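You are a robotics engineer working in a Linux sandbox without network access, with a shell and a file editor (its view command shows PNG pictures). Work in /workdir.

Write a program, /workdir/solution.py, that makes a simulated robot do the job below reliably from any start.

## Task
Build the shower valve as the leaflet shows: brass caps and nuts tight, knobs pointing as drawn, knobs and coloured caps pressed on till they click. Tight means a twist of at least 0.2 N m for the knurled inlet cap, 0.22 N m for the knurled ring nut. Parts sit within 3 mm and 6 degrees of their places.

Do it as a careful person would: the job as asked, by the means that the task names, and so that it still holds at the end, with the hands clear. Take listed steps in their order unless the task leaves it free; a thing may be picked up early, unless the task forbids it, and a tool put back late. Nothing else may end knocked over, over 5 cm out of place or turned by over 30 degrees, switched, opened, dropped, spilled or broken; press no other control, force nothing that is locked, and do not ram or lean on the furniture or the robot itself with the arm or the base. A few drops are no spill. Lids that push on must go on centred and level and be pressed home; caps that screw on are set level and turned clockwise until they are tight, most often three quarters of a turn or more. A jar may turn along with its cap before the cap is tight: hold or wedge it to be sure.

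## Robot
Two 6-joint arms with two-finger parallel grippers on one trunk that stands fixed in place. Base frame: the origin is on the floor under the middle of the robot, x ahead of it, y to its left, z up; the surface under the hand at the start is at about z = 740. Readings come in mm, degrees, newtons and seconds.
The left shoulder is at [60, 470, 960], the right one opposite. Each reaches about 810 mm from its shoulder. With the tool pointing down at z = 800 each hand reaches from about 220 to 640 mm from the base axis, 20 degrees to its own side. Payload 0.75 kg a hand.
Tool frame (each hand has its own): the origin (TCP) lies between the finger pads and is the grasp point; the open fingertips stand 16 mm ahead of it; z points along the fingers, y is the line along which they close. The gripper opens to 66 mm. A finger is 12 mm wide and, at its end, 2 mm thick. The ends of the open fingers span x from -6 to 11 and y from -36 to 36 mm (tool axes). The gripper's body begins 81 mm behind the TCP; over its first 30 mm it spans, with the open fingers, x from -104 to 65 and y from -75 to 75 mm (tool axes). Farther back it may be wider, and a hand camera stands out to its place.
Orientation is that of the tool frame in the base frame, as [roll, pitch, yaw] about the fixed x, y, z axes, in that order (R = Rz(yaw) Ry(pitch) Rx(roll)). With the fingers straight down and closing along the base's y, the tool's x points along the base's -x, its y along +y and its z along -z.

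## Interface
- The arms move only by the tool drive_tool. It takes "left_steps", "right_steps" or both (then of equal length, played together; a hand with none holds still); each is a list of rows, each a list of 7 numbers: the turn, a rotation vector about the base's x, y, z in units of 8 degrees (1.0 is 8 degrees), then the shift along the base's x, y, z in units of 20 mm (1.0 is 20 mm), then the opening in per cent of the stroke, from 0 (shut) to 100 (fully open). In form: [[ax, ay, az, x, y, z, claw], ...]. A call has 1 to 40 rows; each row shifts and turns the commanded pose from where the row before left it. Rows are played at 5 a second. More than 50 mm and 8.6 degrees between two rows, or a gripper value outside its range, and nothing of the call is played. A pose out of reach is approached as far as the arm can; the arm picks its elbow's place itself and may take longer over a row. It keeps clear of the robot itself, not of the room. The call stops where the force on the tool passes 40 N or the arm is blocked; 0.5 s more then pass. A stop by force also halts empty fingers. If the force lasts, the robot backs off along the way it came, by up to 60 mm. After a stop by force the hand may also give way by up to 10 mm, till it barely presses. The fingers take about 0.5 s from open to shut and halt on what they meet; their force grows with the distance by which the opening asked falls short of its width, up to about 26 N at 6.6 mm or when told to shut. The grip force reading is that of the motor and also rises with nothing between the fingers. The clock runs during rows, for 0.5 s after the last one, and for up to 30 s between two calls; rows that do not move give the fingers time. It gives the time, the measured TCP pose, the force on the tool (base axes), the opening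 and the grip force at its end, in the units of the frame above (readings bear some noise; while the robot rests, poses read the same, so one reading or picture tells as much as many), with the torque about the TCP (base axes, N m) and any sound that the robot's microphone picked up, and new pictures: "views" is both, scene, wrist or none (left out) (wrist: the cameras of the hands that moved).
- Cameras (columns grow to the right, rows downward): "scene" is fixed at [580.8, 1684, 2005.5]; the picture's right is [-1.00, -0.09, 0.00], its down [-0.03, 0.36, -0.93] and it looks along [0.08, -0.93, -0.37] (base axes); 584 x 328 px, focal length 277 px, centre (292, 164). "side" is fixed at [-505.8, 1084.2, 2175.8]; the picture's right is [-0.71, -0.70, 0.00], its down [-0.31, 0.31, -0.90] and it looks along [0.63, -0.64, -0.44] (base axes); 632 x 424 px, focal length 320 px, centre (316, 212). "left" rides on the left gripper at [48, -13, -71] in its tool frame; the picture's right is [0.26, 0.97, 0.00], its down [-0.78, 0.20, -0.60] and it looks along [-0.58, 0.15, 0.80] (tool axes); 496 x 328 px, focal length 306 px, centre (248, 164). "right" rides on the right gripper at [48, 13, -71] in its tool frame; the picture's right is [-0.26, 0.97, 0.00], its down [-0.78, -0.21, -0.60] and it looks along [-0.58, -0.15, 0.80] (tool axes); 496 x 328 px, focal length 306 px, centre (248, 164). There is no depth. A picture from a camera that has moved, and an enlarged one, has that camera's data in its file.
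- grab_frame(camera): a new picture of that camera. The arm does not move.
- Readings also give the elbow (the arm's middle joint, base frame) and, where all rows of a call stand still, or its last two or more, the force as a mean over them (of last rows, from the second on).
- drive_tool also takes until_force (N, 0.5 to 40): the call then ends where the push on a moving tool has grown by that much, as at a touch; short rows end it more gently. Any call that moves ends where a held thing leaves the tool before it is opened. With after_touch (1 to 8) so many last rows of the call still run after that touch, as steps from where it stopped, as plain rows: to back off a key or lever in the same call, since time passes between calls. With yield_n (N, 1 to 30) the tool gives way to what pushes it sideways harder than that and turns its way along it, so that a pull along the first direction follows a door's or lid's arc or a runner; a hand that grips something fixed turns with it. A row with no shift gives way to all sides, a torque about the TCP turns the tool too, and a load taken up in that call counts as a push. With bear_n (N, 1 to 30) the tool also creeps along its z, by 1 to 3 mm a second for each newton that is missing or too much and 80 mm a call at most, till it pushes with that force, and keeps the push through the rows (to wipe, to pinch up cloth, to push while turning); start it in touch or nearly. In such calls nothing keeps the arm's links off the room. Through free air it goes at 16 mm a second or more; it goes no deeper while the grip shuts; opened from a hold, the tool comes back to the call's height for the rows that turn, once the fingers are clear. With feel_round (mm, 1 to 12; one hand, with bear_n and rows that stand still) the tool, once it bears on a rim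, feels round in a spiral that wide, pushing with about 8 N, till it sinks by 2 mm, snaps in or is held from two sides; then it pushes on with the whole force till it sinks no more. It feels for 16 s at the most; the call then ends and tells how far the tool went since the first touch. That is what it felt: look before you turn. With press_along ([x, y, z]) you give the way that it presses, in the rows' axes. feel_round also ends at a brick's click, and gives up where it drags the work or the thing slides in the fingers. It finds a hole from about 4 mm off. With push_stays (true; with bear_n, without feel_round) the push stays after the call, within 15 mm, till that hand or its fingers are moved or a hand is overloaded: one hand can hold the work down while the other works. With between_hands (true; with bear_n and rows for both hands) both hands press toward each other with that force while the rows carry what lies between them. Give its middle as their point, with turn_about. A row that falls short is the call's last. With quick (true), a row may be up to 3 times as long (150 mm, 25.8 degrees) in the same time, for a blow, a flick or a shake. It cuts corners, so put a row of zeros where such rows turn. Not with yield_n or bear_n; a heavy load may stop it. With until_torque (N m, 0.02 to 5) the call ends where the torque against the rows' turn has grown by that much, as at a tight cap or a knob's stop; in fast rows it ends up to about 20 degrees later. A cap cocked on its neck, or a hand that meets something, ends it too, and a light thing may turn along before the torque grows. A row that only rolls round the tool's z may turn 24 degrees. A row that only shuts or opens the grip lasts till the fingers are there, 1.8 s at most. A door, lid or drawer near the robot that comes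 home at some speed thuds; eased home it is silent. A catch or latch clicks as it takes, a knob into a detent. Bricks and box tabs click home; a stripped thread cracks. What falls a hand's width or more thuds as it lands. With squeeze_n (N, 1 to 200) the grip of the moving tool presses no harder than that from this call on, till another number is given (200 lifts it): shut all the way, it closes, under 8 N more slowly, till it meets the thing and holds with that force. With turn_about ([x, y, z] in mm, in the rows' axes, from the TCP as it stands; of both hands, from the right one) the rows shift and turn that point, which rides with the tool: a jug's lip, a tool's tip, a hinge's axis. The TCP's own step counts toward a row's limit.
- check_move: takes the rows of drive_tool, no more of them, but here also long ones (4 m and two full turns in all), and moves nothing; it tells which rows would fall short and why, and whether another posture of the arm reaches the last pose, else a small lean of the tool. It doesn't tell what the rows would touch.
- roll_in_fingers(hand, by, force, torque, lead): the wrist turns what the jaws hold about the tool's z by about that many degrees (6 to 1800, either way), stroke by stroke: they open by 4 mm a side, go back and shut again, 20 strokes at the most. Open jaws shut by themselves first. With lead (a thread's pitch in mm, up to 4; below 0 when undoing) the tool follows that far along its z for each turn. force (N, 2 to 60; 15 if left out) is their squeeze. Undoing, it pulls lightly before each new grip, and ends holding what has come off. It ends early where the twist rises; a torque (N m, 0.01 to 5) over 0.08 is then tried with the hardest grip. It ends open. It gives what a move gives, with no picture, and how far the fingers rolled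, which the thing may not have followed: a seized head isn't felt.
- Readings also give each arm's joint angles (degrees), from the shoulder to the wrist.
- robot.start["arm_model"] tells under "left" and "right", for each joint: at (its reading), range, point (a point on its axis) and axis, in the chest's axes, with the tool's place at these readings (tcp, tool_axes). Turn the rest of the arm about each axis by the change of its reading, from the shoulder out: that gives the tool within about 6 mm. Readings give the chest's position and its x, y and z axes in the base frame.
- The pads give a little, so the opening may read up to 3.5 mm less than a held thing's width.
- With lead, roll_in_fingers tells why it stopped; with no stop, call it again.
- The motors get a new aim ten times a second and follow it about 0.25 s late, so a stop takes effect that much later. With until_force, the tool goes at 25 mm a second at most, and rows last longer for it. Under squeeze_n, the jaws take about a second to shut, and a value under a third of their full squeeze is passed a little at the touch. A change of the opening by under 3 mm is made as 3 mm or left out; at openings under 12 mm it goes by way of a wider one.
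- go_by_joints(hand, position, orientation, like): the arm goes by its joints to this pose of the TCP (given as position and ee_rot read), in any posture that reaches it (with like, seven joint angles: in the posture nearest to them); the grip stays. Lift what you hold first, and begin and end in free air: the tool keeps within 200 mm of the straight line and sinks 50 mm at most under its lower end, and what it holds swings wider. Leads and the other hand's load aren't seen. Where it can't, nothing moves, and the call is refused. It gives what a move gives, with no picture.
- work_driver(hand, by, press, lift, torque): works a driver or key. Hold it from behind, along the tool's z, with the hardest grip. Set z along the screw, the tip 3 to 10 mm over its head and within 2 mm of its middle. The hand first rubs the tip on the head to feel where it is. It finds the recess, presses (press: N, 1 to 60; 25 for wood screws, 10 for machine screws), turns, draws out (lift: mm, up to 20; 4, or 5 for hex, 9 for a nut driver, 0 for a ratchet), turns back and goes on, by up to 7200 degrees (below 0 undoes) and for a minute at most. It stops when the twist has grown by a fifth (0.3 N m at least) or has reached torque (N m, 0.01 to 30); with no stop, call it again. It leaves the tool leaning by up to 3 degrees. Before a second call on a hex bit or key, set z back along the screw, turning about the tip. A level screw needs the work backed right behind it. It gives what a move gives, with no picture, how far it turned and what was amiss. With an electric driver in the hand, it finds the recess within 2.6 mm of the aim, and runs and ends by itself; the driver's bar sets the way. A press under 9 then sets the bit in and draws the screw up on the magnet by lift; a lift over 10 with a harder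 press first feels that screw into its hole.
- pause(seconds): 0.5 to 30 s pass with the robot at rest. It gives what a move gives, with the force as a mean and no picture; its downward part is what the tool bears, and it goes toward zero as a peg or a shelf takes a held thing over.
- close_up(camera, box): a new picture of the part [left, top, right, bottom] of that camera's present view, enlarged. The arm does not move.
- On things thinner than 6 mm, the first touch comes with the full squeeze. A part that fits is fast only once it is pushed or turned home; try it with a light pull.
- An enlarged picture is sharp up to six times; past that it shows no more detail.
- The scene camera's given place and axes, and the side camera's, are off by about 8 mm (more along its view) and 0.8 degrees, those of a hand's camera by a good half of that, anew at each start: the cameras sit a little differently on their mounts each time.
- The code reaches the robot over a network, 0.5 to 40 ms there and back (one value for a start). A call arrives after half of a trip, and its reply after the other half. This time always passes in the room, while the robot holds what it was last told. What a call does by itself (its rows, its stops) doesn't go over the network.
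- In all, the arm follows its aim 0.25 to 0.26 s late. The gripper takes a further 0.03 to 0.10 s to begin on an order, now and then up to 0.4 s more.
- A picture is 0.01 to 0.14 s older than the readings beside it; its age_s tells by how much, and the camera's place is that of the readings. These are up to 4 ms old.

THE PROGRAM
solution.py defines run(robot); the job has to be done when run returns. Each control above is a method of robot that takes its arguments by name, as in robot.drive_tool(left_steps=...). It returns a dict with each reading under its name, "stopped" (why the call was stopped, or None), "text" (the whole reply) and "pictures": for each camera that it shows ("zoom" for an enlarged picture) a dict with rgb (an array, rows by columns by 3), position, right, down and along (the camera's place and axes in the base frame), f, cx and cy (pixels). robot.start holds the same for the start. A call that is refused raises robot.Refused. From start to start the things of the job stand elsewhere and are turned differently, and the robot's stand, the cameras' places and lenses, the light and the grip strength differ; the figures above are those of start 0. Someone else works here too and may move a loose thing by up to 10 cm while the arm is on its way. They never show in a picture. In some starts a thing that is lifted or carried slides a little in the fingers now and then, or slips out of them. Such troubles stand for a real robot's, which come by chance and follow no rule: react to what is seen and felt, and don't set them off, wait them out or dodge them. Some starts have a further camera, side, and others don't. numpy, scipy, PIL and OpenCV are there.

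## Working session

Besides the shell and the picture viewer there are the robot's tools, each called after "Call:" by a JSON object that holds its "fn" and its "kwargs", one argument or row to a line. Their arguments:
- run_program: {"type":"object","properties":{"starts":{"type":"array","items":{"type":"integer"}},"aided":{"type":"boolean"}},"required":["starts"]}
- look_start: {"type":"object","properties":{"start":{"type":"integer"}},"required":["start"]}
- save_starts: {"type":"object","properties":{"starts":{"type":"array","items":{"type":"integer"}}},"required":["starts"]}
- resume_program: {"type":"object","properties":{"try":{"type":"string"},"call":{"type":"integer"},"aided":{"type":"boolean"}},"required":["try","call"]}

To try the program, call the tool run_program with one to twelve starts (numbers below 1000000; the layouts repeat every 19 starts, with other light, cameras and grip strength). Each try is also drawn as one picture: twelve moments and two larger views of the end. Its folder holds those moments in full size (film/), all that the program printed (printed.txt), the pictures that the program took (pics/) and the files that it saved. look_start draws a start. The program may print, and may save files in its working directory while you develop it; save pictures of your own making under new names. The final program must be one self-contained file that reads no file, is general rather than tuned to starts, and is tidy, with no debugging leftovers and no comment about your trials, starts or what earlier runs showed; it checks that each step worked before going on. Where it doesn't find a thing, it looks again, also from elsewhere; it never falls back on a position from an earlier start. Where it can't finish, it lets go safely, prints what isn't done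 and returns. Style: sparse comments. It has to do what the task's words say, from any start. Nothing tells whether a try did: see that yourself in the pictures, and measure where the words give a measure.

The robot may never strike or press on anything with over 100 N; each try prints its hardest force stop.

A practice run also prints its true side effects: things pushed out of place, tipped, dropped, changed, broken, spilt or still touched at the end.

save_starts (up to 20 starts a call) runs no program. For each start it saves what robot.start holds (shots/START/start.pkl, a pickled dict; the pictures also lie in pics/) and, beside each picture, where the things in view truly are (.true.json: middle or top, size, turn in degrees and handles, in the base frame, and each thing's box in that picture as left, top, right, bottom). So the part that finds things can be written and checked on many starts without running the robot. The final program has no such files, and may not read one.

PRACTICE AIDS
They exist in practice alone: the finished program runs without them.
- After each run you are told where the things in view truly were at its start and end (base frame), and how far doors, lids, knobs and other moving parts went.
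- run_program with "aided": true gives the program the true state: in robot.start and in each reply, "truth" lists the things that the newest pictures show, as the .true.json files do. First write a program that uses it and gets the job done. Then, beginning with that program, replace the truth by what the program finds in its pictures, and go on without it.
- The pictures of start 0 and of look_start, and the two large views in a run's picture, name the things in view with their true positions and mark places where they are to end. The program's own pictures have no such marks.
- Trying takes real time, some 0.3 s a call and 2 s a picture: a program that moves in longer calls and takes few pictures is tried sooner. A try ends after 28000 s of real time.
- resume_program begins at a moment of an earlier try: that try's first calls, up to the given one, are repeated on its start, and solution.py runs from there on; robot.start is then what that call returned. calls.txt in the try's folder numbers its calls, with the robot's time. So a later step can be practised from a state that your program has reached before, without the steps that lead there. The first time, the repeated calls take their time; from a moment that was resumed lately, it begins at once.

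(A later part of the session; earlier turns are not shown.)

```bash
cd /workdir/dev; cat src/a_kin.py src/b_arm.py
```

```text
"""Builds the shower valve with both arms, guided by the two hand cameras."""
import cv2
import numpy as np
from scipy.optimize import least_squares
from scipy.spatial.transform import Rotation

# ---------------------------------------------------------------- geometry

X, Y, Z = np.eye(3)
DOWN = np.diag([-1.0, 1.0, -1.0])
DEG = np.pi / 180
norm = np.linalg.norm


def unit(v):
    return v / (norm(v, axis=-1, keepdims=True) + 1e-12)


def rot(v):
    return Rotation.from_rotvec(v).as_matrix()


def rotvec(R):
    return Rotation.from_matrix(R).as_rotvec()


def wrap(a):
    return (a + np.pi) % (2 * np.pi) - np.pi


def angle(a, b):
    return np.arccos(np.clip(unit(a) @ unit(b), -1, 1))


def heading(v):
    return np.arctan2(v[1], v[0])


def swing(a, b):
    """The shortest turn that takes direction a to direction b."""
    axis = np.cross(a, b)
    return rot(unit(axis if norm(axis) > 1e-9 else np.cross(a, X + 0.1 * Y)) * angle(a, b))


def pose(p=(0, 0, 0), R=None):
    T = np.eye(4)
    T[:3, 3] = p
    if R is not None:
        T[:3, :3] = R
    return T


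def inv(T):
    return pose(-T[:3, :3].T @ T[:3, 3], T[:3, :3].T)


def apply(T, P):
    return np.asarray(P, float) @ T[:3, :3].T + T[:3, 3]


def nudge(T, d):
    """T shifted by d[:3] and turned about its own origin by d[3:], in the outer axes."""
    return pose(T[:3, 3] + d[:3], rot(d[3:]) @ T[:3, :3])


def gap(A, B):
    """The nudge that takes B to A."""
    return np.r_[A[:3, 3] - B[:3, 3], rotvec(A[:3, :3] @ B[:3, :3].T)]


def raised(T, dz):
    return pose((0, 0, dz)) @ T


def spun(a):
    return pose(R=rot(a * Z))


# -------------------------------------------------------------- kinematics

UPPER, CRANK, FORE, HAND = 305.85, np.arctan2(60, 300), 300.0, 199.8
FLANGE = np.array([[0.0, 0, 1], [0, 1, 0], [-1, 0, 0]])
LOW = np.array([-120, -60, 30, -110, 16, -168]) * DEG
HIGH = np.array([120, 67, 165, 110, 120, 168]) * DEG


def axis_turn(k, a):
    R = np.eye(3)
    i, j = (k + 1) % 3, (k + 2) % 3
    R[i, i] = R[j, j] = np.cos(a)
    R[j, i], R[i, j] = np.sin(a), -np.sin(a)
    return R


def forward(q):
    """The tool's pose, counted from the shoulder."""
    R = axis_turn(2, q[0])
    a, b = q[1] + CRANK, q[1] + q[2]
    wrist = R @ (UPPER * np.sin(a) + FORE * np.sin(b), 0, UPPER * np.cos(a) + FORE * np.cos(b))
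    R = R @ axis_turn(1, b - np.pi / 2) @ axis_turn(0, q[3]) @ axis_turn(1, q[4])
    R = R @ axis_turn(0, q[5]) @ FLANGE
    return pose(wrist + HAND * R[:, 2], R)


def inverse(T):
    """Joint angles for a pose counted from the shoulder; a straight elbow if it is too far."""
    w = T[:3, 3] - HAND * T[:3, 2]
    bend = np.arccos(np.clip((w @ w - UPPER ** 2 - FORE ** 2) / (2 * UPPER * FORE), -1, 1))
    lift = np.arctan2(norm(w[:2]), w[2]) - np.arctan2(FORE * np.sin(bend), UPPER + FORE * np.cos(bend))
    R = axis_turn(2, heading(w)) @ axis_turn(1, lift + bend - np.pi / 2)
    R = R.T @ T[:3, :3] @ FLANGE.T
    return np.array([heading(w), lift - CRANK, bend + CRANK, np.arctan2(R[1, 0], -R[2, 0]),
                     np.arccos(np.clip(R[0, 0], -1, 1)), np.arctan2(R[0, 1], R[0, 2])])


def leverage(q):
    """How far the arm's weight pulls on each joint, in half metres."""
    hand = 0.2 * np.sin(q[1] + q[2] + q[4] * np.cos(q[3]))
    fore = 0.6 * np.sin(q[1] + q[2]) + hand
    return np.array([0, 0.75 * np.sin(q[1] + CRANK) + fore, fore, 0, hand, 0])

# ------------------------------------------------------------------ motion

TIP = 16.0
STROKE = 66.0
SAG = np.array([0, 1.36, 0.54, 0, 0.3, 0]) * DEG
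STIFFNESS = np.array([43, 265, 227, 10, 37, 10.4]) * 1000
JITTER = np.array([0.05, 0.14, 0.13, 0.09, 0.11, 0.11]) * DEG


class Trouble(Exception):
    """A step did not work out; it may be tried again."""


def between(A, B, t):
    return nudge(A, t * gap(B, A))


def eased(n):
    """Fractions of a way for n full rows and two shorter ones at its end."""
    steps = np.r_[np.ones(n), 0.55, 0.2] if n > 1 else np.ones(1)
    return np.cumsum(steps) / steps.sum()


def camera_pose(picture):
    return pose(picture["position"], rot(rotvec(np.transpose([picture["right"], picture["down"], picture["along"]]))))


class Arm:
    """One arm. Poses are true ones: readings corrected by the measured joint offsets."""

    def __init__(self, robot, hand):
        self.robot, self.hand = robot, hand
        self.side = 1 if hand == "left" else -1
        start = robot.start
        self.shoulder = pose(np.add(start["chest position"], start["arm_model"][hand]["point"][1]))
        self.given_shoulder = self.shoulder
        self.offset = np.zeros(6)
        self.droop = np.zeros(6)
        self.friction = 1.0
        self.claw = 100.0
        self.load = np.zeros(6)
        self.read(start)
        self.mount = inv(self.tool()) @ camera_pose(start["pictures"][hand])
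        self.given_mount = self.mount
        self.aim = self.q - SAG * leverage(self.q)

    def read(self, reply):
        R = Rotation.from_euler("xyz", reply[self.hand + "_ee_rot"], degrees=True).as_matrix()
        self.q = inverse(inv(self.given_shoulder) @ pose(reply[self.hand + "_position"], R))
        self.width = reply[self.hand + "_gripper_width"]
        self.force = np.array(reply[self.hand + "_force"])
        self.reply = reply

    def tool(self, q=None):
        q = self.q if q is None else q
        return self.shoulder @ forward(q + self.offset + self.droop * leverage(q))

    def joints(self, T):
        q = inverse(inv(self.shoulder) @ T) - self.offset
        return q - self.droop * leverage(q)

    def margin(self, T):
        """How far the pose lies inside the joints' ranges; below zero it is out of reach."""
        q = self.joints(T)
        return min((q - LOW).min(), (HIGH - q).min())

    def band(self, q):
        """How far a joint's aim has to lead before friction lets it move."""
        return np.array([0.16, self.friction * (0.57 + 0.64 * leverage(q)[1]), 0.22, 0.1, 0.2, 0.13]) * DEG

    def lead(self):
        return self.aim - self.load + SAG * leverage(self.q) - self.q

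    def drive(self, path, hold=0, loads=None, touching=False, sliding=True, **options):
        """Plays one row for each set of joint angles, with sag, friction and loads made up for."""
        start, at, aim, rows = self.q, self.q, self.aim, []
        lead = np.clip(self.lead(), -self.band(at), self.band(at))
        for q, self.load in zip(path, loads or [np.zeros(6)] * len(path)):
            moves = np.abs(q - at) > 0.03 * DEG
            lead = np.where(moves, np.sign(q - at) * self.band(q), lead) * sliding
            at = np.where(moves, q, at)
            goal = at + lead - SAG * leverage(at) + self.load
            d = gap(forward(goal), forward(aim))
            n = int(max(norm(d[:3]) / 49, norm(d[3:]) / (8.5 * DEG))) + 1
            rows += [[*d[3:] / n / (8 * DEG), *d[:3] / n / 20, self.claw]] * n
            aim = goal
        rows += [[0.0] * 6 + [self.claw]] * hold
        for i in range(0, len(rows), 40):
            steps = [[float(v) for v in row] for row in rows[i:i + 40]]
            self.read(self.robot.drive_tool(**{self.hand + "_steps": steps}, **options))
            if self.reply["stopped"]:
                break
        self.aim = aim
        if self.reply["stopped"]:
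            self.lose_aim()
        elif len(path) and not touching:
            miss = at - self.q
            self.aim = aim - miss * (1 if max(abs(at - start)) > 8 * DEG or max(abs(miss)) > DEG else 0.5)
        return self.reply

    def lose_aim(self):
        """After a stop, or a move that the robot steered itself, the aim is about where the arm is."""
        self.load = np.zeros(6)
        self.aim = self.q - SAG * leverage(self.q)

    def line(self, T, step=12.0, **options):
        here = self.tool()
        d = gap(T, here)
        n = int(max(norm(d[:3]) / step, norm(d[3:]) / (6 * DEG))) + 1
        return self.drive([self.joints(between(here, T, t)) for t in eased(n)], **options)

    def bend(self, force, point=10 * Z):
        """How far the joints give when a point of the tool exerts this force."""
        here = apply(self.tool(), point)
        J = np.array([apply(self.tool(self.q + d), point) - here for d in np.eye(6) * 1e-4]) * 1e4
        return J @ force / STIFFNESS

    def push(self, T, force, step=3.0, **options):
        """Moves toward a pose while bearing on what is in the way with a force."""
        here, load = self.tool(), self.bend(-force * Z)
        shares = eased(int(norm(gap(T, here)[:3]) / step) + 1)
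        return self.drive([self.joints(between(here, T, t)) for t in shares], touching=True,
                          loads=[self.load + t * (load - self.load) for t in shares], **options)

    def settle(self, T, within=0.7, tries=5):
        """Closes in on a pose, moving only those joints that are worth their jitter."""
        weight = np.array([1, 1, 0.45, 45, 45, 25])
        for _ in range(tries):
            here = self.tool()
            error = weight * gap(T, here)
            if norm(error) < within:
                break
            J = np.array([weight * gap(self.tool(self.q + d), here) for d in np.eye(6) * 1e-4]).T * 1e4
            best = (np.inf, None)
            for mask in range(1, 64):
                use = [j for j in range(6) if mask >> j & 1]
                step = np.zeros(6)
                step[use] = np.linalg.lstsq(J[:, use], error, rcond=None)[0]
                cost = norm(J @ step - error) ** 2 + norm(J[:, use] * JITTER[use]) ** 2
                best = min(best, (cost, step), key=lambda b: b[0])
            self.drive([self.q + best[1]])
        return norm(weight * gap(T, self.tool()))

    def grip(self, width, squeeze=200):
        self.claw = float(np.clip(100 * width / STROKE, 0, 100))
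        self.drive([], hold=1, touching=True, squeeze_n=squeeze)
        return self.width

    def travel(self, T, floor=None):
        """Goes up to the floor height, over by the joints, and down to the pose."""
        here = self.tool()
        floor = min(here[2, 3], T[2, 3]) if floor is None else floor
        ends = [raised(P, max(0, floor - P[2, 3])) for P in (here, T)]
        a, b = (np.clip(self.joints(P), LOW, HIGH) for P in ends)
        over = [self.tool(a + t * (b - a)) for t in np.linspace(0, 1, 30)]
        over = [raised(P, max(0, floor - P[2, 3])) for P in over]
        up = [between(here, ends[0], t) for t in np.linspace(0, 1, 6)]
        down = [between(ends[1], T, t) for t in np.linspace(0, 1, 6)]
        poses = up + over + down
        qs = np.clip([self.joints(P) for P in poses], LOW, HIGH)
        steps = np.array([gap(B, A) for A, B in zip(poses, poses[1:])])
        pace = np.where((np.arange(len(steps)) < 5) | (np.arange(len(steps)) > 35), 20, 42)
        cost = np.maximum(norm(steps[:, :3], axis=1) / pace, norm(steps[:, 3:], axis=1) / (7.8 * DEG))
        cost = np.r_[0, np.cumsum(cost + 1e-9)]
        at = eased(int(cost[-1] + 0.3) + 1) * cost[-1]
        self.drive(np.transpose([np.interp(at, cost, q) for q in qs.T]))
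        if self.reply["stopped"]:
            raise Trouble(f"the {self.hand} arm was stopped on its way: {self.reply['stopped']}")

    def outward(self, point):
        return heading(point - self.shoulder[:3, 3])

    def picture(self, point=None, span=None):
        """A new view; with a point, an enlarged one of about span mm round it."""
        if point is None:
            return self.view(self.robot.grab_frame(camera=self.hand), self.hand)
        lens = self.robot.start["pictures"][self.hand]
        P = apply(inv(self.tool() @ self.mount), point)
        size = SIZE * np.clip(lens["f"] * span / P[2] / SIZE[1], 0.2, 1)
        corner = np.clip((lens["cx"], lens["cy"]) + lens["f"] * P[:2] / P[2] - size / 2, 0, SIZE - size)
        box = [float(v) for v in (*corner, *(corner + size))]
        return self.view(self.robot.close_up(camera=self.hand, box=box), "zoom")

    def view(self, reply, name):
        picture = reply["pictures"][name]
        self.q = inverse(inv(self.given_shoulder) @ camera_pose(picture) @ inv(self.given_mount))
        return View(picture, self)

    def viewpoint(self, point, distance, turn=0, pitch=0, roll=0, floor=890):
        """A reachable pose that shows the point just ahead of the fingers, near the given angles."""
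        sight = apply(self.mount, distance * unit(np.array([0, -0.2, 1])))
        options = [(abs(a) + 1.5 * abs(b) + 1.5 * abs(c), turn + a, pitch + b, roll + c)
                   for a in range(-120, 121, 20) for b in (0, -10, 10, 20, 30, 45) for c in (0, -15, 15, -30, 30)]
        for _, a, b, c in sorted(options):
            R = rot((self.outward(point) + a * DEG) * Z) @ rot(-b * DEG * Y) @ rot(c * DEG * X) @ DOWN
            T = pose(point - R @ sight, R)
            T = raised(T, max(0, floor - T[2, 3]))
            if max(abs(b), abs(c)) <= 35 and self.margin(T) > 3 * DEG:
                return T
        raise Trouble(f"the {self.hand} camera can't get a view of {np.round(point)}")

    def park(self):
        self.travel(self.shoulder @ pose((260, 0, 20), DOWN), 930)
```

```bash
cd /workdir/dev; cat src/c_view.py src/d_shape.py src/e_things.py
```

```text
# ---------------------------------------------------------------- pictures

BRASS, WHITE, GREY, DARK, RED, BLUE, GREEN, MAT, CHROME = range(9)
SIZE = np.array([496, 328])


def soft(x):
    return 0.5 + 0.5 * np.tanh(x)


def sample(image, u):
    u = np.clip(u - 0.5, -9, 999).astype(np.float32)
    return cv2.remap(image, u, None, cv2.INTER_LINEAR, borderMode=cv2.BORDER_REPLICATE)


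def finger_edges(width):
    """The outline of both fingers in the tool frame, as pairs of points."""
    edges = np.array([[(-1.3, 0, 16), (-16.1, 4.1, -24)], [(-1.3, 0, 16), (8.3, 0, 16)],
                      [(8.3, 2.4, 16), (16.45, 19.5, -24)]]) + width / 2 * Y
    return np.array([edges, edges * (1, -1, 1)])


class View:
    """A picture of a hand camera, with the maps that models are scored on."""

    def __init__(self, picture, arm):
        self.rgb, self.f = picture["rgb"], picture["f"]
        self.centre = np.array([picture["cx"], picture["cy"]], float)
        self.arm, self.q, self.width = arm, arm.q.copy(), arm.width
        self.cache, self.fix = {}, np.eye(4)

    def pose(self):
        return self.fix @ self.arm.tool(self.q) @ self.arm.mount

    def pixels(self, P):
        return self.centre + self.f * P[..., :2] / np.maximum(P[..., 2:], 5)

    def project(self, P):
        return self.pixels(apply(inv(self.pose()), P))

    def cached(self, key, make):
        if key not in self.cache:
            self.cache[key] = make()
        return self.cache[key]

    def clear(self):
        """1 where neither a finger nor the picture's border is in the way."""
        def make():
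            mask = np.zeros(SIZE[::-1], np.uint8)
            mask[2:-2, 2:-2] = 1
            for edges, side in zip(finger_edges(self.width), (1, -1)):
                far = edges[:, 0] + 1.45 * (edges[:, 1] - edges[:, 0])
                P = np.vstack([edges[:, 0], far, far[0] + 70 * side * Y, edges[2, 1] + 45 * side * Y])
                hull = cv2.convexHull(self.pixels(apply(inv(self.arm.mount), P)).astype(np.int32))
                cv2.fillConvexPoly(mask, hull, 0)
                cv2.polylines(mask, [hull], True, 0, int(self.f / 60) + 3)
            return mask
        return self.cached("clear", make)

    def shows(self, u):
        return sample(self.clear(), np.atleast_2d(u)[None])[0] > 0

    def lab(self):
        def make():
            lab = cv2.cvtColor(self.rgb.astype(np.float32) / 255, cv2.COLOR_RGB2Lab)
            return cv2.GaussianBlur(lab, (0, 0), 0.8)
        return self.cached("lab", make)

    def colours(self):
        """For each material, how much each pixel speaks for it (up to 100) or against it."""
        def make():
            logs = np.log(cv2.GaussianBlur(self.rgb.astype(np.float32), (0, 0), 0.7) + 8)
            a, b, light = logs[..., 0] - logs[..., 1], logs[..., 2] - logs[..., 1], logs[..., 1]
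            lit = soft((light - 4.15) * 6)
            red, blue = soft((a - 0.62) * 8) * soft((b + 0.35) * 8), soft((b - 0.17) * 10)
            green = soft((-a - 0.27) * 14) * (1 - blue) * lit
            neutral = soft((b + 0.23) * 14) * soft((a + 0.03) * 20) * (1 - red) * (1 - blue)
            brass = soft((-b - 0.62) * 8)
            glare = soft((light - 5.42) * 15)
            mat = soft((0.05 - a) * 15) * soft((b + 0.45) * 10) * (1 - blue) * (1 - green) * lit
            likes = [np.maximum(brass, 0.6 * glare), np.maximum(neutral, 0.45 * mat) * lit,
                     np.maximum(neutral, 0.6 * glare), (1 - lit) * (1 - brass) * (1 - red) * (1 - blue),
                     red, blue, green, mat, 0 * a + 0.5]
            return np.int8((np.array(likes) * 200 - 100) * self.clear())
        return self.cached("colours", make)

    def ridges(self, blur):
        """Thin edges spread by a blur, with their direction as two harmonics."""
        def thin():
            gx, gy = cv2.Sobel(self.lab(), -1, 1, 0) / 8, cv2.Sobel(self.lab(), -1, 0, 1) / 8
            xx, xy, yy = (gx * gx).sum(2), (gx * gy).sum(2), (gy * gy).sum(2)
            a = np.arctan2(2 * xy, xx - yy)
            m = np.sqrt(0.5 * (xx + yy + np.hypot(xx - yy, 2 * xy)))
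            v, u = np.indices(m.shape, dtype=np.float32)
            c, s = np.cos(a / 2), np.sin(a / 2)
            crest = (m >= cv2.remap(m, u + c, v + s, 1)) & (m >= cv2.remap(m, u - c, v - s, 1))
            e = crest * np.clip((m - 0.8) / 2.5, 0, 1) * self.clear()
            return np.dstack([e * np.cos(a), e * np.sin(a), e * np.cos(2 * a), e * np.sin(2 * a)])

        def make():
            m = cv2.GaussianBlur(self.cached("thin", thin), (0, 0), blur) * (2.8 * blur)
            return m / np.maximum(1, norm(m[..., 2:], axis=2, keepdims=True))
        return self.cached(blur, make)

    def snap(self, P, along, reach):
        """The picture's edges next to model points: places, normals and weights."""
        u = self.pixels(P)
        t = unit(self.pixels(P + 0.01 * along) - u)
        n = t[:, ::-1] * (1, -1)
        s = np.arange(-reach - 1.5, reach + 1.51, 0.5)
        across = u[:, None] + n[:, None] * s[:, None]
        strip = sum(sample(self.lab(), across + k * t[:, None]) for k in (-1.5, 0, 1.5)) / 3
        g, s = norm(strip[:, 4:] - strip[:, :-4], axis=2), s[3:-3]
        crest = (g[:, 1:-1] >= g[:, 2:]) & (g[:, 1:-1] >= g[:, :-2])
        merit = np.minimum(g[:, 1:-1], 20) * crest * np.exp(-0.5 * (s / (0.6 * reach)) ** 2)
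        i, k = np.arange(len(u)), merit.argmax(1)
        a, b, c = g[i, k], g[i, k + 1], g[i, k + 2]
        shift = s[k] + np.clip(0.25 * (a - c) / np.minimum(a - 2 * b + c, -1e-6), -0.3, 0.3)
        weight = np.clip((b - 2) / 6, 0, 1) * (merit.max(1) > 0) * self.shows(u)
        return shift, n, weight

# ------------------------------------------------------------------ models


def ring(x, y, z, r, n):
    a = (np.arange(n) + 0.5) * 2 * np.pi / n
    return np.c_[x + r * np.cos(a), y + r * np.sin(a), np.full(n, z), -np.sin(a), np.cos(a), 0 * a]


def stroke(a, b, spacing):
    a, b = np.array(a, float), np.array(b, float)
    n = int(norm(b - a) / spacing) + 1
    return np.c_[a + np.outer((np.arange(n) + 0.5) / n, b - a), np.tile(unit(b - a), (n, 1))]


def frame(x, y, z):
    c = [(-x, -y, z), (x, -y, z), (x, y, z), (-x, y, z)]
    return list(zip(c, c[1:] + c[:1]))


def spread(n):
    """n points spread evenly over the unit square."""
    return (np.arange(n) + 0.5) / n, (np.arange(n) * 0.618034 + 0.3) % 1


class Shape:
    """Upright tubes (x, y, z0, z1, inner, outer radius, material), boxes and extra edges."""

    def __init__(self, tubes=(), boxes=(), lines=(), bevel=0.3, spacing=1.6):
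        self.tubes, self.boxes, self.lines = list(tubes), list(boxes), list(lines)
        self.bevel, self.spacing = bevel, spacing
        edges = [stroke(a, b, spacing) for a, b in self.lines]
        faces = []
        for x, y, z0, z1, ri, ro, material in self.tubes:
            b = min(bevel, (z1 - z0) / 3)
            for r, side in ((ro, 1), (ri, -1))[:2 if ri else 1]:
                for z in (z1 - b, z0 + b)[:2 if z1 - z0 > 1 else 1]:
                    edges.append(ring(x, y, z, r - side * b, int(6.28 * r / spacing) + 4))
                s, t = spread(int(6.28 * r * (z1 - z0) / spacing ** 2 / 2) + 1)
                n = np.c_[np.cos(6.283 * t), np.sin(6.283 * t), 0 * t]
                faces.append((r * n + (x, y, z0) + np.outer(s * (z1 - z0), Z), side * n, material))
            s, t = spread(int(3.14 * (ro * ro - ri * ri) / spacing ** 2 / 2) + 1)
            r = np.sqrt(ri * ri + s * (ro * ro - ri * ri))
            for z, side in ((z1, 1), (z0, -1)):
                faces.append((np.c_[x + r * np.cos(6.283 * t), y + r * np.sin(6.283 * t), z + 0 * t],
                              side * Z, material))
        for lo, hi, material in self.boxes:
            size = np.subtract(hi, lo)
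            for k in range(3):
                s, t = spread(int(size[k - 1] * size[k - 2] / spacing ** 2 / 2) + 1)
                for side in (0, 1):
                    P = np.roll(np.c_[side + 0 * s, s, t], k, axis=1) * size + lo
                    faces.append((P, np.eye(3)[k] * (2 * side - 1), material))
        self.edges = np.vstack(edges)
        self.points = np.vstack([P for P, _, _ in faces])
        self.normals = np.vstack([np.broadcast_to(n, P.shape) for P, n, _ in faces])
        self.materials = np.concatenate([np.full(len(P), m) for P, _, m in faces])
        self.low, self.high = self.points.min(0), self.points.max(0)
        self.middle = (self.low[2] + self.high[2]) / 2 * Z
        self.radius = norm(self.points - self.middle, axis=1).max()

    def hidden(self, P, eye, skin):
        D = eye - P
        D = np.where(np.abs(D) < 1e-6, 1e-6, D)
        out = np.zeros(len(P), bool)
        dd = D[:, 0] ** 2 + D[:, 1] ** 2
        for x, y, z0, z1, ri, ro, _ in self.tubes:
            ta, tb = (z0 + skin - P[:, 2]) / D[:, 2], (z1 - skin - P[:, 2]) / D[:, 2]
            ta, tb = np.maximum(np.minimum(ta, tb), 0), np.minimum(np.maximum(ta, tb), 1)
            u, v = P[:, 0] - x, P[:, 1] - y
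            oo, od = u * u + v * v, u * D[:, 0] + v * D[:, 1]
            near, first, last = (oo + t * (2 * od + t * dd) for t in (np.clip(-od / dd, ta, tb), ta, tb))
            wall = np.maximum(first, last) > (ri + skin) ** 2 if ri else True
            out |= (tb > ta) & (near < (ro - skin) ** 2) & wall & (z1 - z0 > 2 * skin)
        for lo, hi, _ in self.boxes:
            ta, tb = (np.add(lo, skin) - P) / D, (np.subtract(hi, skin) - P) / D
            out |= np.minimum(np.maximum(ta, tb).min(1), 1) > np.maximum(np.minimum(ta, tb).max(1), 0)
        return out

    def distance(self, P):
        """From points to the shape, with its tubes taken as solid."""
        sides = [np.stack([np.hypot(P[..., 0] - x, P[..., 1] - y) - r, np.maximum(z0 - P[..., 2], P[..., 2] - z1)], -1)
                 for x, y, z0, z1, _, r, _ in self.tubes]
        sides += [np.maximum(lo - P, P - hi) for lo, hi, _ in self.boxes]
        return np.min([norm(np.maximum(d, 0), axis=-1) + np.minimum(d.max(-1), 0) for d in sides], axis=0)

    def outline(self, eye):
        """Edge points and their directions, as seen from an eye in the shape's frame."""
        edges = [self.edges]
        for x, y, z0, z1, _, r, _ in self.tubes:
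            d = eye[:2] - (x, y)
            if z1 - z0 > 2 and norm(d) > r:
                for a in heading(d) + np.arccos(r / norm(d)) * np.array([-1, 1]):
                    u, v = x + r * np.cos(a), y + r * np.sin(a)
                    step = self.spacing * norm(eye - (x, y, z0)) / norm(d)
                    edges.append(stroke((u, v, z0), (u, v, z1), step))
        edges = np.vstack(edges)
        return edges[~self.hidden(edges[:, :3], eye, self.bevel + 0.15)]

    def skin(self, eye):
        """Visible surface points, their materials and the areas that they stand for."""
        facing = (unit(eye - self.points) * self.normals).sum(1)
        i = np.flatnonzero(facing > 0.05)
        i = i[~self.hidden(self.points[i] + 0.06 * self.normals[i], eye, 0.02)]
        return self.points[i], self.materials[i], facing[i] * 2 * self.spacing ** 2


def thinned(weights, n):
    """Indices of n points drawn evenly by weight."""
    total = np.cumsum(weights)
    return np.searchsorted(total, (np.arange(n) + 0.5) / n * total[-1])


class Sight:
    """What a view should show of a shape near a pose; scores many such poses at once."""

    def __init__(self, shape, view, T, n=120, others=()):
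        self.view, self.camera = view, inv(view.pose())
        eye = view.pose()[:3, 3]
        edges = shape.outline(apply(inv(T), eye))
        points, materials, areas = shape.skin(apply(inv(T), eye))
        areas = areas * np.where(np.isin(materials, (RED, BLUE, GREEN)) & (shape.materials[0] != materials), 4, 1)
        for other, U in others:
            local = inv(U) @ T
            edges = edges[~other.hidden(apply(local, edges[:, :3]), apply(inv(U), eye), -0.3)]
            areas = areas * ~other.hidden(apply(local, points), apply(inv(U), eye), -0.3)
        self.all_edges = edges
        self.length = len(edges) * shape.spacing
        self.area = min(areas.sum(), 12 * self.length)
        if not len(edges):
            edges = shape.edges
        self.edges = np.float32(edges[thinned(np.ones(len(edges)), n)])
        i = thinned(areas + 1e-9, n)
        self.points, self.materials = np.float32(points[i]), materials[i]
        self.scale = view.f / norm(eye - apply(T, shape.middle))

    def score(self, poses, blur):
        """Agreement of colours and of edges, each from -1 to 1; the blur is in mm."""
        view = self.view
        M = np.float32(self.camera @ poses)
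        R, t = M[:, :3, :3].transpose(0, 2, 1), M[:, None, :3, 3]
        u = np.clip(view.pixels(self.points @ R + t), 0, SIZE - 1).astype(int)
        colour = view.colours()[self.materials, u[..., 1], u[..., 0]].mean(1) / 100
        P, along = self.edges[:, :3] @ R + t, self.edges[:, 3:] @ R
        tx, ty = (along[..., k] * P[..., 2] - P[..., k] * along[..., 2] for k in (0, 1))
        size = tx * tx + ty * ty + 1e-9
        c, s = (ty * ty - tx * tx) / size, -2 * tx * ty / size
        u = view.pixels(P)
        m = sample(view.ridges(int(2 ** np.clip(np.round(np.log2(blur * self.scale)), 0, 3))), u)
        edge = 0.6 * (m[..., 0] * c + m[..., 1] * s) + 0.4 * (m[..., 2] * (c * c - s * s) + m[..., 3] * 2 * c * s)
        return colour, (edge * ((u > 0) & (u < SIZE)).all(2)).mean(1)


def merit(sights, poses, blur):
    """Evidence for each pose, as an area in square millimetres a view."""
    total = 0
    for sight in sights:
        colour, edge = sight.score(poses, blur)
        total = total + colour * sight.area + edge * sight.length * 5
    return total / len(sights)


def nudged(T, d, pivot):
    R = rot(d[:, 3:])
    poses = np.tile(np.eye(4), (len(d), 1, 1))
    poses[:, :3, :3] = R @ T[:3, :3]
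    poses[:, :3, 3] = pivot + d[:, :3] + R @ (T[:3, 3] - pivot)
    return poses


def hunt(shape, views, T, cover, blurs, others=(), n=160):
    """Cross-entropy search round a pose; cover is the covariance of the search."""
    rng = np.random.default_rng(0)
    leash, gone = np.linalg.inv(cover + 1e-10 * np.eye(6)), np.zeros(6)
    for i, blur in enumerate(blurs):
        if i % 3 == 0:
            sights = [Sight(shape, view, T, others=others) for view in views]
        d = rng.normal(size=(n, 6)) @ np.linalg.cholesky(cover + 1e-10 * np.eye(6)).T
        d[0] = 0
        pivot = apply(T, shape.middle)
        scores = merit(sights, nudged(T, d, pivot), blur)
        astray = np.maximum((((gone + d) @ leash) * (gone + d)).sum(1) - 16, 0)
        best = d[np.argsort(astray * 0.01 * sights[0].area - scores)[:n // 10]]
        gone = gone + best.mean(0)
        cover = 0.25 * cover + 0.75 * best.T @ best / len(best)
        T = nudged(T, best.mean(0)[None], pivot)[0]
    return T, scores.max()


def edge_terms(view, edges, T, reach):
    """Normal equations for a nudge of T that lays model edges on the picture's."""
    camera = view.pose()
    M = inv(camera) @ T
    P = apply(M, edges[:, :3])
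    keep = view.shows(view.pixels(P))
    if keep.sum() < 6:
        return np.zeros((6, 6)), np.zeros(6), 0, 0
    P, edges = P[keep], edges[keep]
    reach = float(np.clip(reach * view.f / np.median(P[:, 2]), 1.5, 14))
    shift, n, weight = view.snap(P, edges[:, 3:] @ M[:3, :3].T, reach)
    g = (np.c_[n, -(n * P[:, :2]).sum(1) / P[:, 2]] * view.f / P[:, 2:]) @ camera[:3, :3].T
    A = np.c_[g, np.cross(edges[:, :3] @ T[:3, :3].T, g)]
    sigma = max(0.55, reach / 3)
    weight = weight / (1 + (shift / sigma) ** 2) ** 1.5
    W = weight / sigma ** 2 / 4
    return A.T @ (A * W[:, None]), A.T @ (W * shift), weight.sum(), len(P)


def align(shape, views, T, reaches, prior, cover, others=()):
    """Fits the edges; gives the pose, its information and the share of edges that were met."""
    belief = np.linalg.inv(cover)
    for i, reach in enumerate(reaches):
        if i % 3 == 0:
            outlines = [Sight(shape, view, T, 1, others).all_edges for view in views]
        H, g, met, count = map(sum, zip(*(edge_terms(v, e, T, reach) for v, e in zip(views, outlines))))
        T = nudge(T, np.linalg.solve(H + belief, g + belief @ gap(prior, T)))
    return T, H, met / max(count, 12)


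def locate(shape, views, T, cover, others=(), reach=2.5):
    """Searches round a pose and then fits the edges; gives the pose and the share of edges met."""
    rough, _ = hunt(shape, views, T, cover, np.geomspace(reach, 0.4, 9), others, 150)
    fits = [align(shape, views, U, (1, 0.8, 0.6, 0.5, 0.4), T, cover, others) for U in (rough, T)]
    return max(fits, key=lambda fit: fit[2])[::2]


def variances(mm, degrees):
    return np.diag(np.r_[np.ones(3) * mm, np.ones(3) * degrees * DEG] ** 2)


def grid(box, step):
    x, y = np.meshgrid(np.arange(box[0], box[1] + 1, step), np.arange(box[2], box[3] + 1, step))
    return np.c_[x.ravel(), y.ravel()]


def sweep(shape, views, box, step, yaws, z, blur, n=90):
    """Scores an upright shape all over a box (x0, x1, y0, y1): the poses and their merits."""
    places = grid(box, step)
    poses, scores = [], []
    for yaw in yaws:
        T = pose((*places.mean(0), z), rot(yaw * Z))
        poses.append(np.tile(T, (len(places), 1, 1)))
        poses[-1][:, :2, 3] = places
        scores.append(merit([Sight(shape, view, T, n) for view in views], poses[-1], blur))
    return np.concatenate(poses), np.concatenate(scores)


def attitudes(tilts):
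    """Turns that tilt an upright thing by these angles, toward all sides."""
    turns = []
    for tilt in np.array(tilts) * DEG:
        n = int(14 * np.sin(tilt)) + 1
        turns += [rot(tilt * np.array([np.cos(a), np.sin(a), 0])) for a in np.arange(n) * 2 * np.pi / n]
    return turns


def lowest(shape, T):
    return (shape.points @ T[2, :3]).min() + T[2, 3]


def best_spin(shape, views, T, blur=1.0):
    """Turns a keyed thing about its axis to where its key, button or lever shows."""
    for spins in (np.arange(0, 360, 15), np.arange(-9, 10, 3)):
        options = [T @ spun(a * DEG) for a in spins]
        T = max(options, key=lambda U: merit([Sight(shape, v, U, 700) for v in views], U[None], blur)[0])
    return T


def recognise(shape, views, place, floor, tilts, reach=4.0, others=()):
    """The best pose of a round thing that rests near a place, and its merit."""
    shifts = np.c_[np.random.default_rng(0).normal(size=(90, 3)) * (reach, reach, 2), np.zeros((90, 3))]
    rough = []
    for R in attitudes(tilts):
        T = pose(np.r_[place[:2], 0] - R @ shape.middle, R)
        poses = nudged(raised(T, floor - lowest(shape, T)), shifts, np.zeros(3))
        scores = merit([Sight(shape, view, poses[0], 90, others) for view in views], poses, 2)
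        rough.append((scores.max(), poses[scores.argmax()]))
    rough.sort(key=lambda r: -r[0])
    picks = []
    for _, T in rough:
        if len(picks) < 4 and all(angle(T[:3, 2], U[:3, 2]) > 28 * DEG for U in picks):
            picks.append(T)
    found = []
    for T in picks:
        T, _ = hunt(shape, views, T, variances(2, 10), np.geomspace(2, 0.5, 9), others, 120)
        found.append((merit([Sight(shape, view, T, 400, others) for view in views], T[None], 0.5)[0], T))
    return max(found, key=lambda f: f[0])[::-1]

# ------------------------------------------------------------------ things

TABLE, BOARD = 740.0, 748.0
INLET, SOCKET = 102.0, 38.0

MAT_SHAPE = Shape(boxes=[((-135, -125, 0), (135, 125, 8), MAT)], lines=frame(135, 125, 7.6), spacing=6)


def body_shape(fitted=()):
    """The valve body (x from red to blue, the dots toward -y) with the steps done so far."""
    tubes, lines = [], frame(124.5, 44.6, 4.7)
    for side, bore, dot in ((-1, 14.7, RED), (1, 11.7, BLUE)):
        tubes += [(side * SOCKET, 0, 50.3, 60, bore, 17.5, BRASS), (side * SOCKET, 0, 34.2, 50.3, bore, 20.1, BRASS),
                  (side * INLET, 0, 25.8, 39.5, 7.3, 10.2, BRASS), (side * INLET, 0, 8, 25.8, 7.3, 13.5, BRASS),
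                  (side * 69, 0, 34.2, 47.9, 0, 3.3, BRASS), (0, side * 20, 34.2, 47.9, 0, 3.3, BRASS),
                  (side * 90, -32, 5, 5.2, 0, 5.75, dot)]
    boxes = [((-125, -45, 0), (125, 45, 5), GREY), ((-75, -26, 5), (75, 26, 34.2), BRASS),
             ((-125, -10, 8), (125, 10, 24), BRASS), ((28, 0, 9), (48, 54, 29), BRASS)]
    for kind, at in fitted:
        shape, d = kind.shape, np.array([at, 0, kind.seat])
        tubes += [(x + at, y, z0 + kind.seat, z1 + kind.seat, *rest) for x, y, z0, z1, *rest in shape.tubes]
        boxes += [(lo + d, hi + d, material) for lo, hi, material in shape.boxes]
        lines += [(a + d, b + d) for a, b in shape.lines]
    return Shape(tubes, boxes, lines, spacing=3)


def hand_shape(width):
    """Boxes round the fingers and the housing, in the tool frame."""
    boxes = [((-104, -75, -140), (65, 75, -81), DARK)]
    for z1, z0 in zip((17, 10, 3, -5, -15, -30, -50), (10, 3, -5, -15, -30, -50, -81)):
        t = (16 - z0) / 40
        for side in (1, -1):
            y0, y1 = sorted(side * (width / 2 + np.array([1 + 4 * t, 3 + 17.1 * t])))
            boxes.append(((-2 - 14.8 * t, y0, z0), (9 + 8.2 * t, y1, z1), DARK))
    return Shape(boxes=boxes, lines=frame(65, 75, -81), spacing=40)


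def lug(half, reach, root, z0, z1, material):
    """A box that stands out toward -y, and its edges."""
    lines = [((x, -reach, z), (x, -root, z)) for x in (half, -half) for z in (z0, z1)]
    lines += [((x, -reach, z0), (x, -reach, z1)) for x in (half, -half)]
    lines += [((-half, -reach, z), (half, -reach, z)) for z in (z0, z1)]
    return dict(boxes=[((-half, -reach, z0), (half, 1 - root, z1), material)], lines=lines)


class Kind:
    """A sort of part, with z up from its foot. The fingertips hold it at the height tips, where
    it is width wide. Its foot meets the body at the height entry and ends at the height seat."""

    def __init__(self, name, rings, tips, width, entry, seat, torque=None, bevel=0.3, spacing=1.6, key=None):
        self.name, self.tips, self.width = name, tips, width
        self.entry, self.seat, self.torque, self.keyed = entry, seat, torque, key is not None
        tubes = [row if len(row) == 7 else (0, 0, *row) for row in rings]
        self.shape = Shape(tubes, bevel=bevel, spacing=spacing, **(key or {}))
        self.plain = Shape(tubes, bevel=bevel, spacing=spacing)
        self.height = self.shape.high[2]


def cartridge(name, r, material):
    rings = [(0, 4.4, 0, r, material), (4.4, 6.3, 0, r + 0.1, DARK), (6.3, 14.4, 0, r, material),
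             (14.4, 16.3, 0, r + 0.1, DARK), (16.3, 25.8, 0, r, material), (25.8, 28.2, 0, 17.1, material),
             (28.2, 42.7, 0, 12.5, material), (42.7, 65, 0, 3.85, BRASS)]
    return Kind(name, rings, 30.5, 25, 60, 34.2, bevel=0.1, key=lug(3, 16.95, r, 20.5, 28.4, RED))


def knob(name, hole, seat, key):
    rings = [(0, 32, hole, 20.7, DARK), (0, 22, 0, hole, DARK)]
    return Kind(name, rings, 12, 41, 99.2, seat, bevel=0.35, key=key)


def index_cap(name, r, peg, material, entry):
    rings = [(8.2, 14, 0, r, material), (0, 8.2, 0, peg, material)]
    return Kind(name, rings, 8.5, 2 * r, entry, entry - 8, bevel=0.1, spacing=1.2)


def cover_plate():
    lines = [((-72, y, 8), (72, y, 8)) for y in (29.6, -29.6)] + [((x, -24, 8), (x, 24, 8)) for x in (77.6, -77.6)]
    for x in (SOCKET, -SOCKET):
        rim = ring(x, 0, 8, 23.7, 32)[:, :3]
        lines += list(zip(rim, np.roll(rim, 1, axis=0)))
    boxes = [((x0, y0, 0), (x1, y1, 7.9), GREY) for x0, x1, y0, y1 in (
        (-78, -62, -24, 24), (-14, 14, -24, 24), (62, 78, -24, 24), (-78, 78, -30, -24), (-78, 78, 24, 30))]
    dots = [(-70, 0, 8, 8.2, 0, 5, RED), (70, 0, 8, 8.2, 0, 5, BLUE)]
    return Kind("cover plate", dots, 0.5, 60, 79.2, 44, spacing=2.5, key=dict(boxes=boxes, lines=lines))


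CHECK = Kind("check valve", [(6.1, 24, 0, 7.1, WHITE), (0, 3.9, 0, 7.1, WHITE), (3.9, 6.1, 0, 7.2, DARK),
                             (24, 24.1, 0, 4.5, GREEN)], 10, 14, 39.5, 22, spacing=1)
INLET_CAP = Kind("inlet cap", [(0, 19.4, 10.7, 13.7, BRASS), (19.4, 24, 0, 13, BRASS)], 7, 27, 39.5, 26, 0.2, 0.4)
THERMOSTAT = cartridge("thermostat cartridge", 13.9, WHITE)
FLOW = cartridge("flow cartridge", 10.9, BLUE)
NUT = Kind("ring nut", [(0, 12.5, 17.5, 19.5, BRASS), (12.5, 16, 12.9, 19.4, BRASS)], 4, 40, 64.4, 50, 0.22, 0.05)
STOP = Kind("stop ring", [(0, 9, 4.1, 10.9, BRASS), (9, 10, 5.2, 10.8, BRASS)], 2.5, 22, 99.2, 76.9, None, 0, 1.2)
SLEEVE = Kind("sleeve", [(0, 45, 21.1, 22.7, CHROME)], 22, 45, 66, 34.2, None, 0.05, 2.2)
PLATE = cover_plate()
TEMPERATURE = knob("temperature knob", 7.9, 87, lug(4.4, 25.4, 20.7, 16.2, 28.4, RED))
LEVER = knob("lever knob", 5.9, 87, lug(3.8, 41.9, 20.7, 20.3, 29.5, CHROME))
RED_CAP = index_cap("red cap", 12.4, 5, RED, TEMPERATURE.seat + 32)
BLUE_CAP = index_cap("blue cap", 10.5, 3.5, BLUE, LEVER.seat + 32)

STEPS = [(CHECK, -INLET), (CHECK, INLET), (INLET_CAP, -INLET), (INLET_CAP, INLET),
         (THERMOSTAT, -SOCKET), (FLOW, SOCKET), (NUT, -SOCKET), (NUT, SOCKET), (STOP, -SOCKET),
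         (SLEEVE, -SOCKET), (SLEEVE, SOCKET), (PLATE, 0.0), (TEMPERATURE, -SOCKET), (LEVER, SOCKET),
         (RED_CAP, -SOCKET), (BLUE_CAP, SOCKET)]
BODY_SHAPE = body_shape()


class Part:
    def __init__(self, kind, T):
        self.kind, self.shape, self.T = kind, kind.shape, T

    def middle(self):
        return apply(self.T, self.shape.middle)

    def tilt(self):
        return angle(self.T[:3, 2], Z)
```

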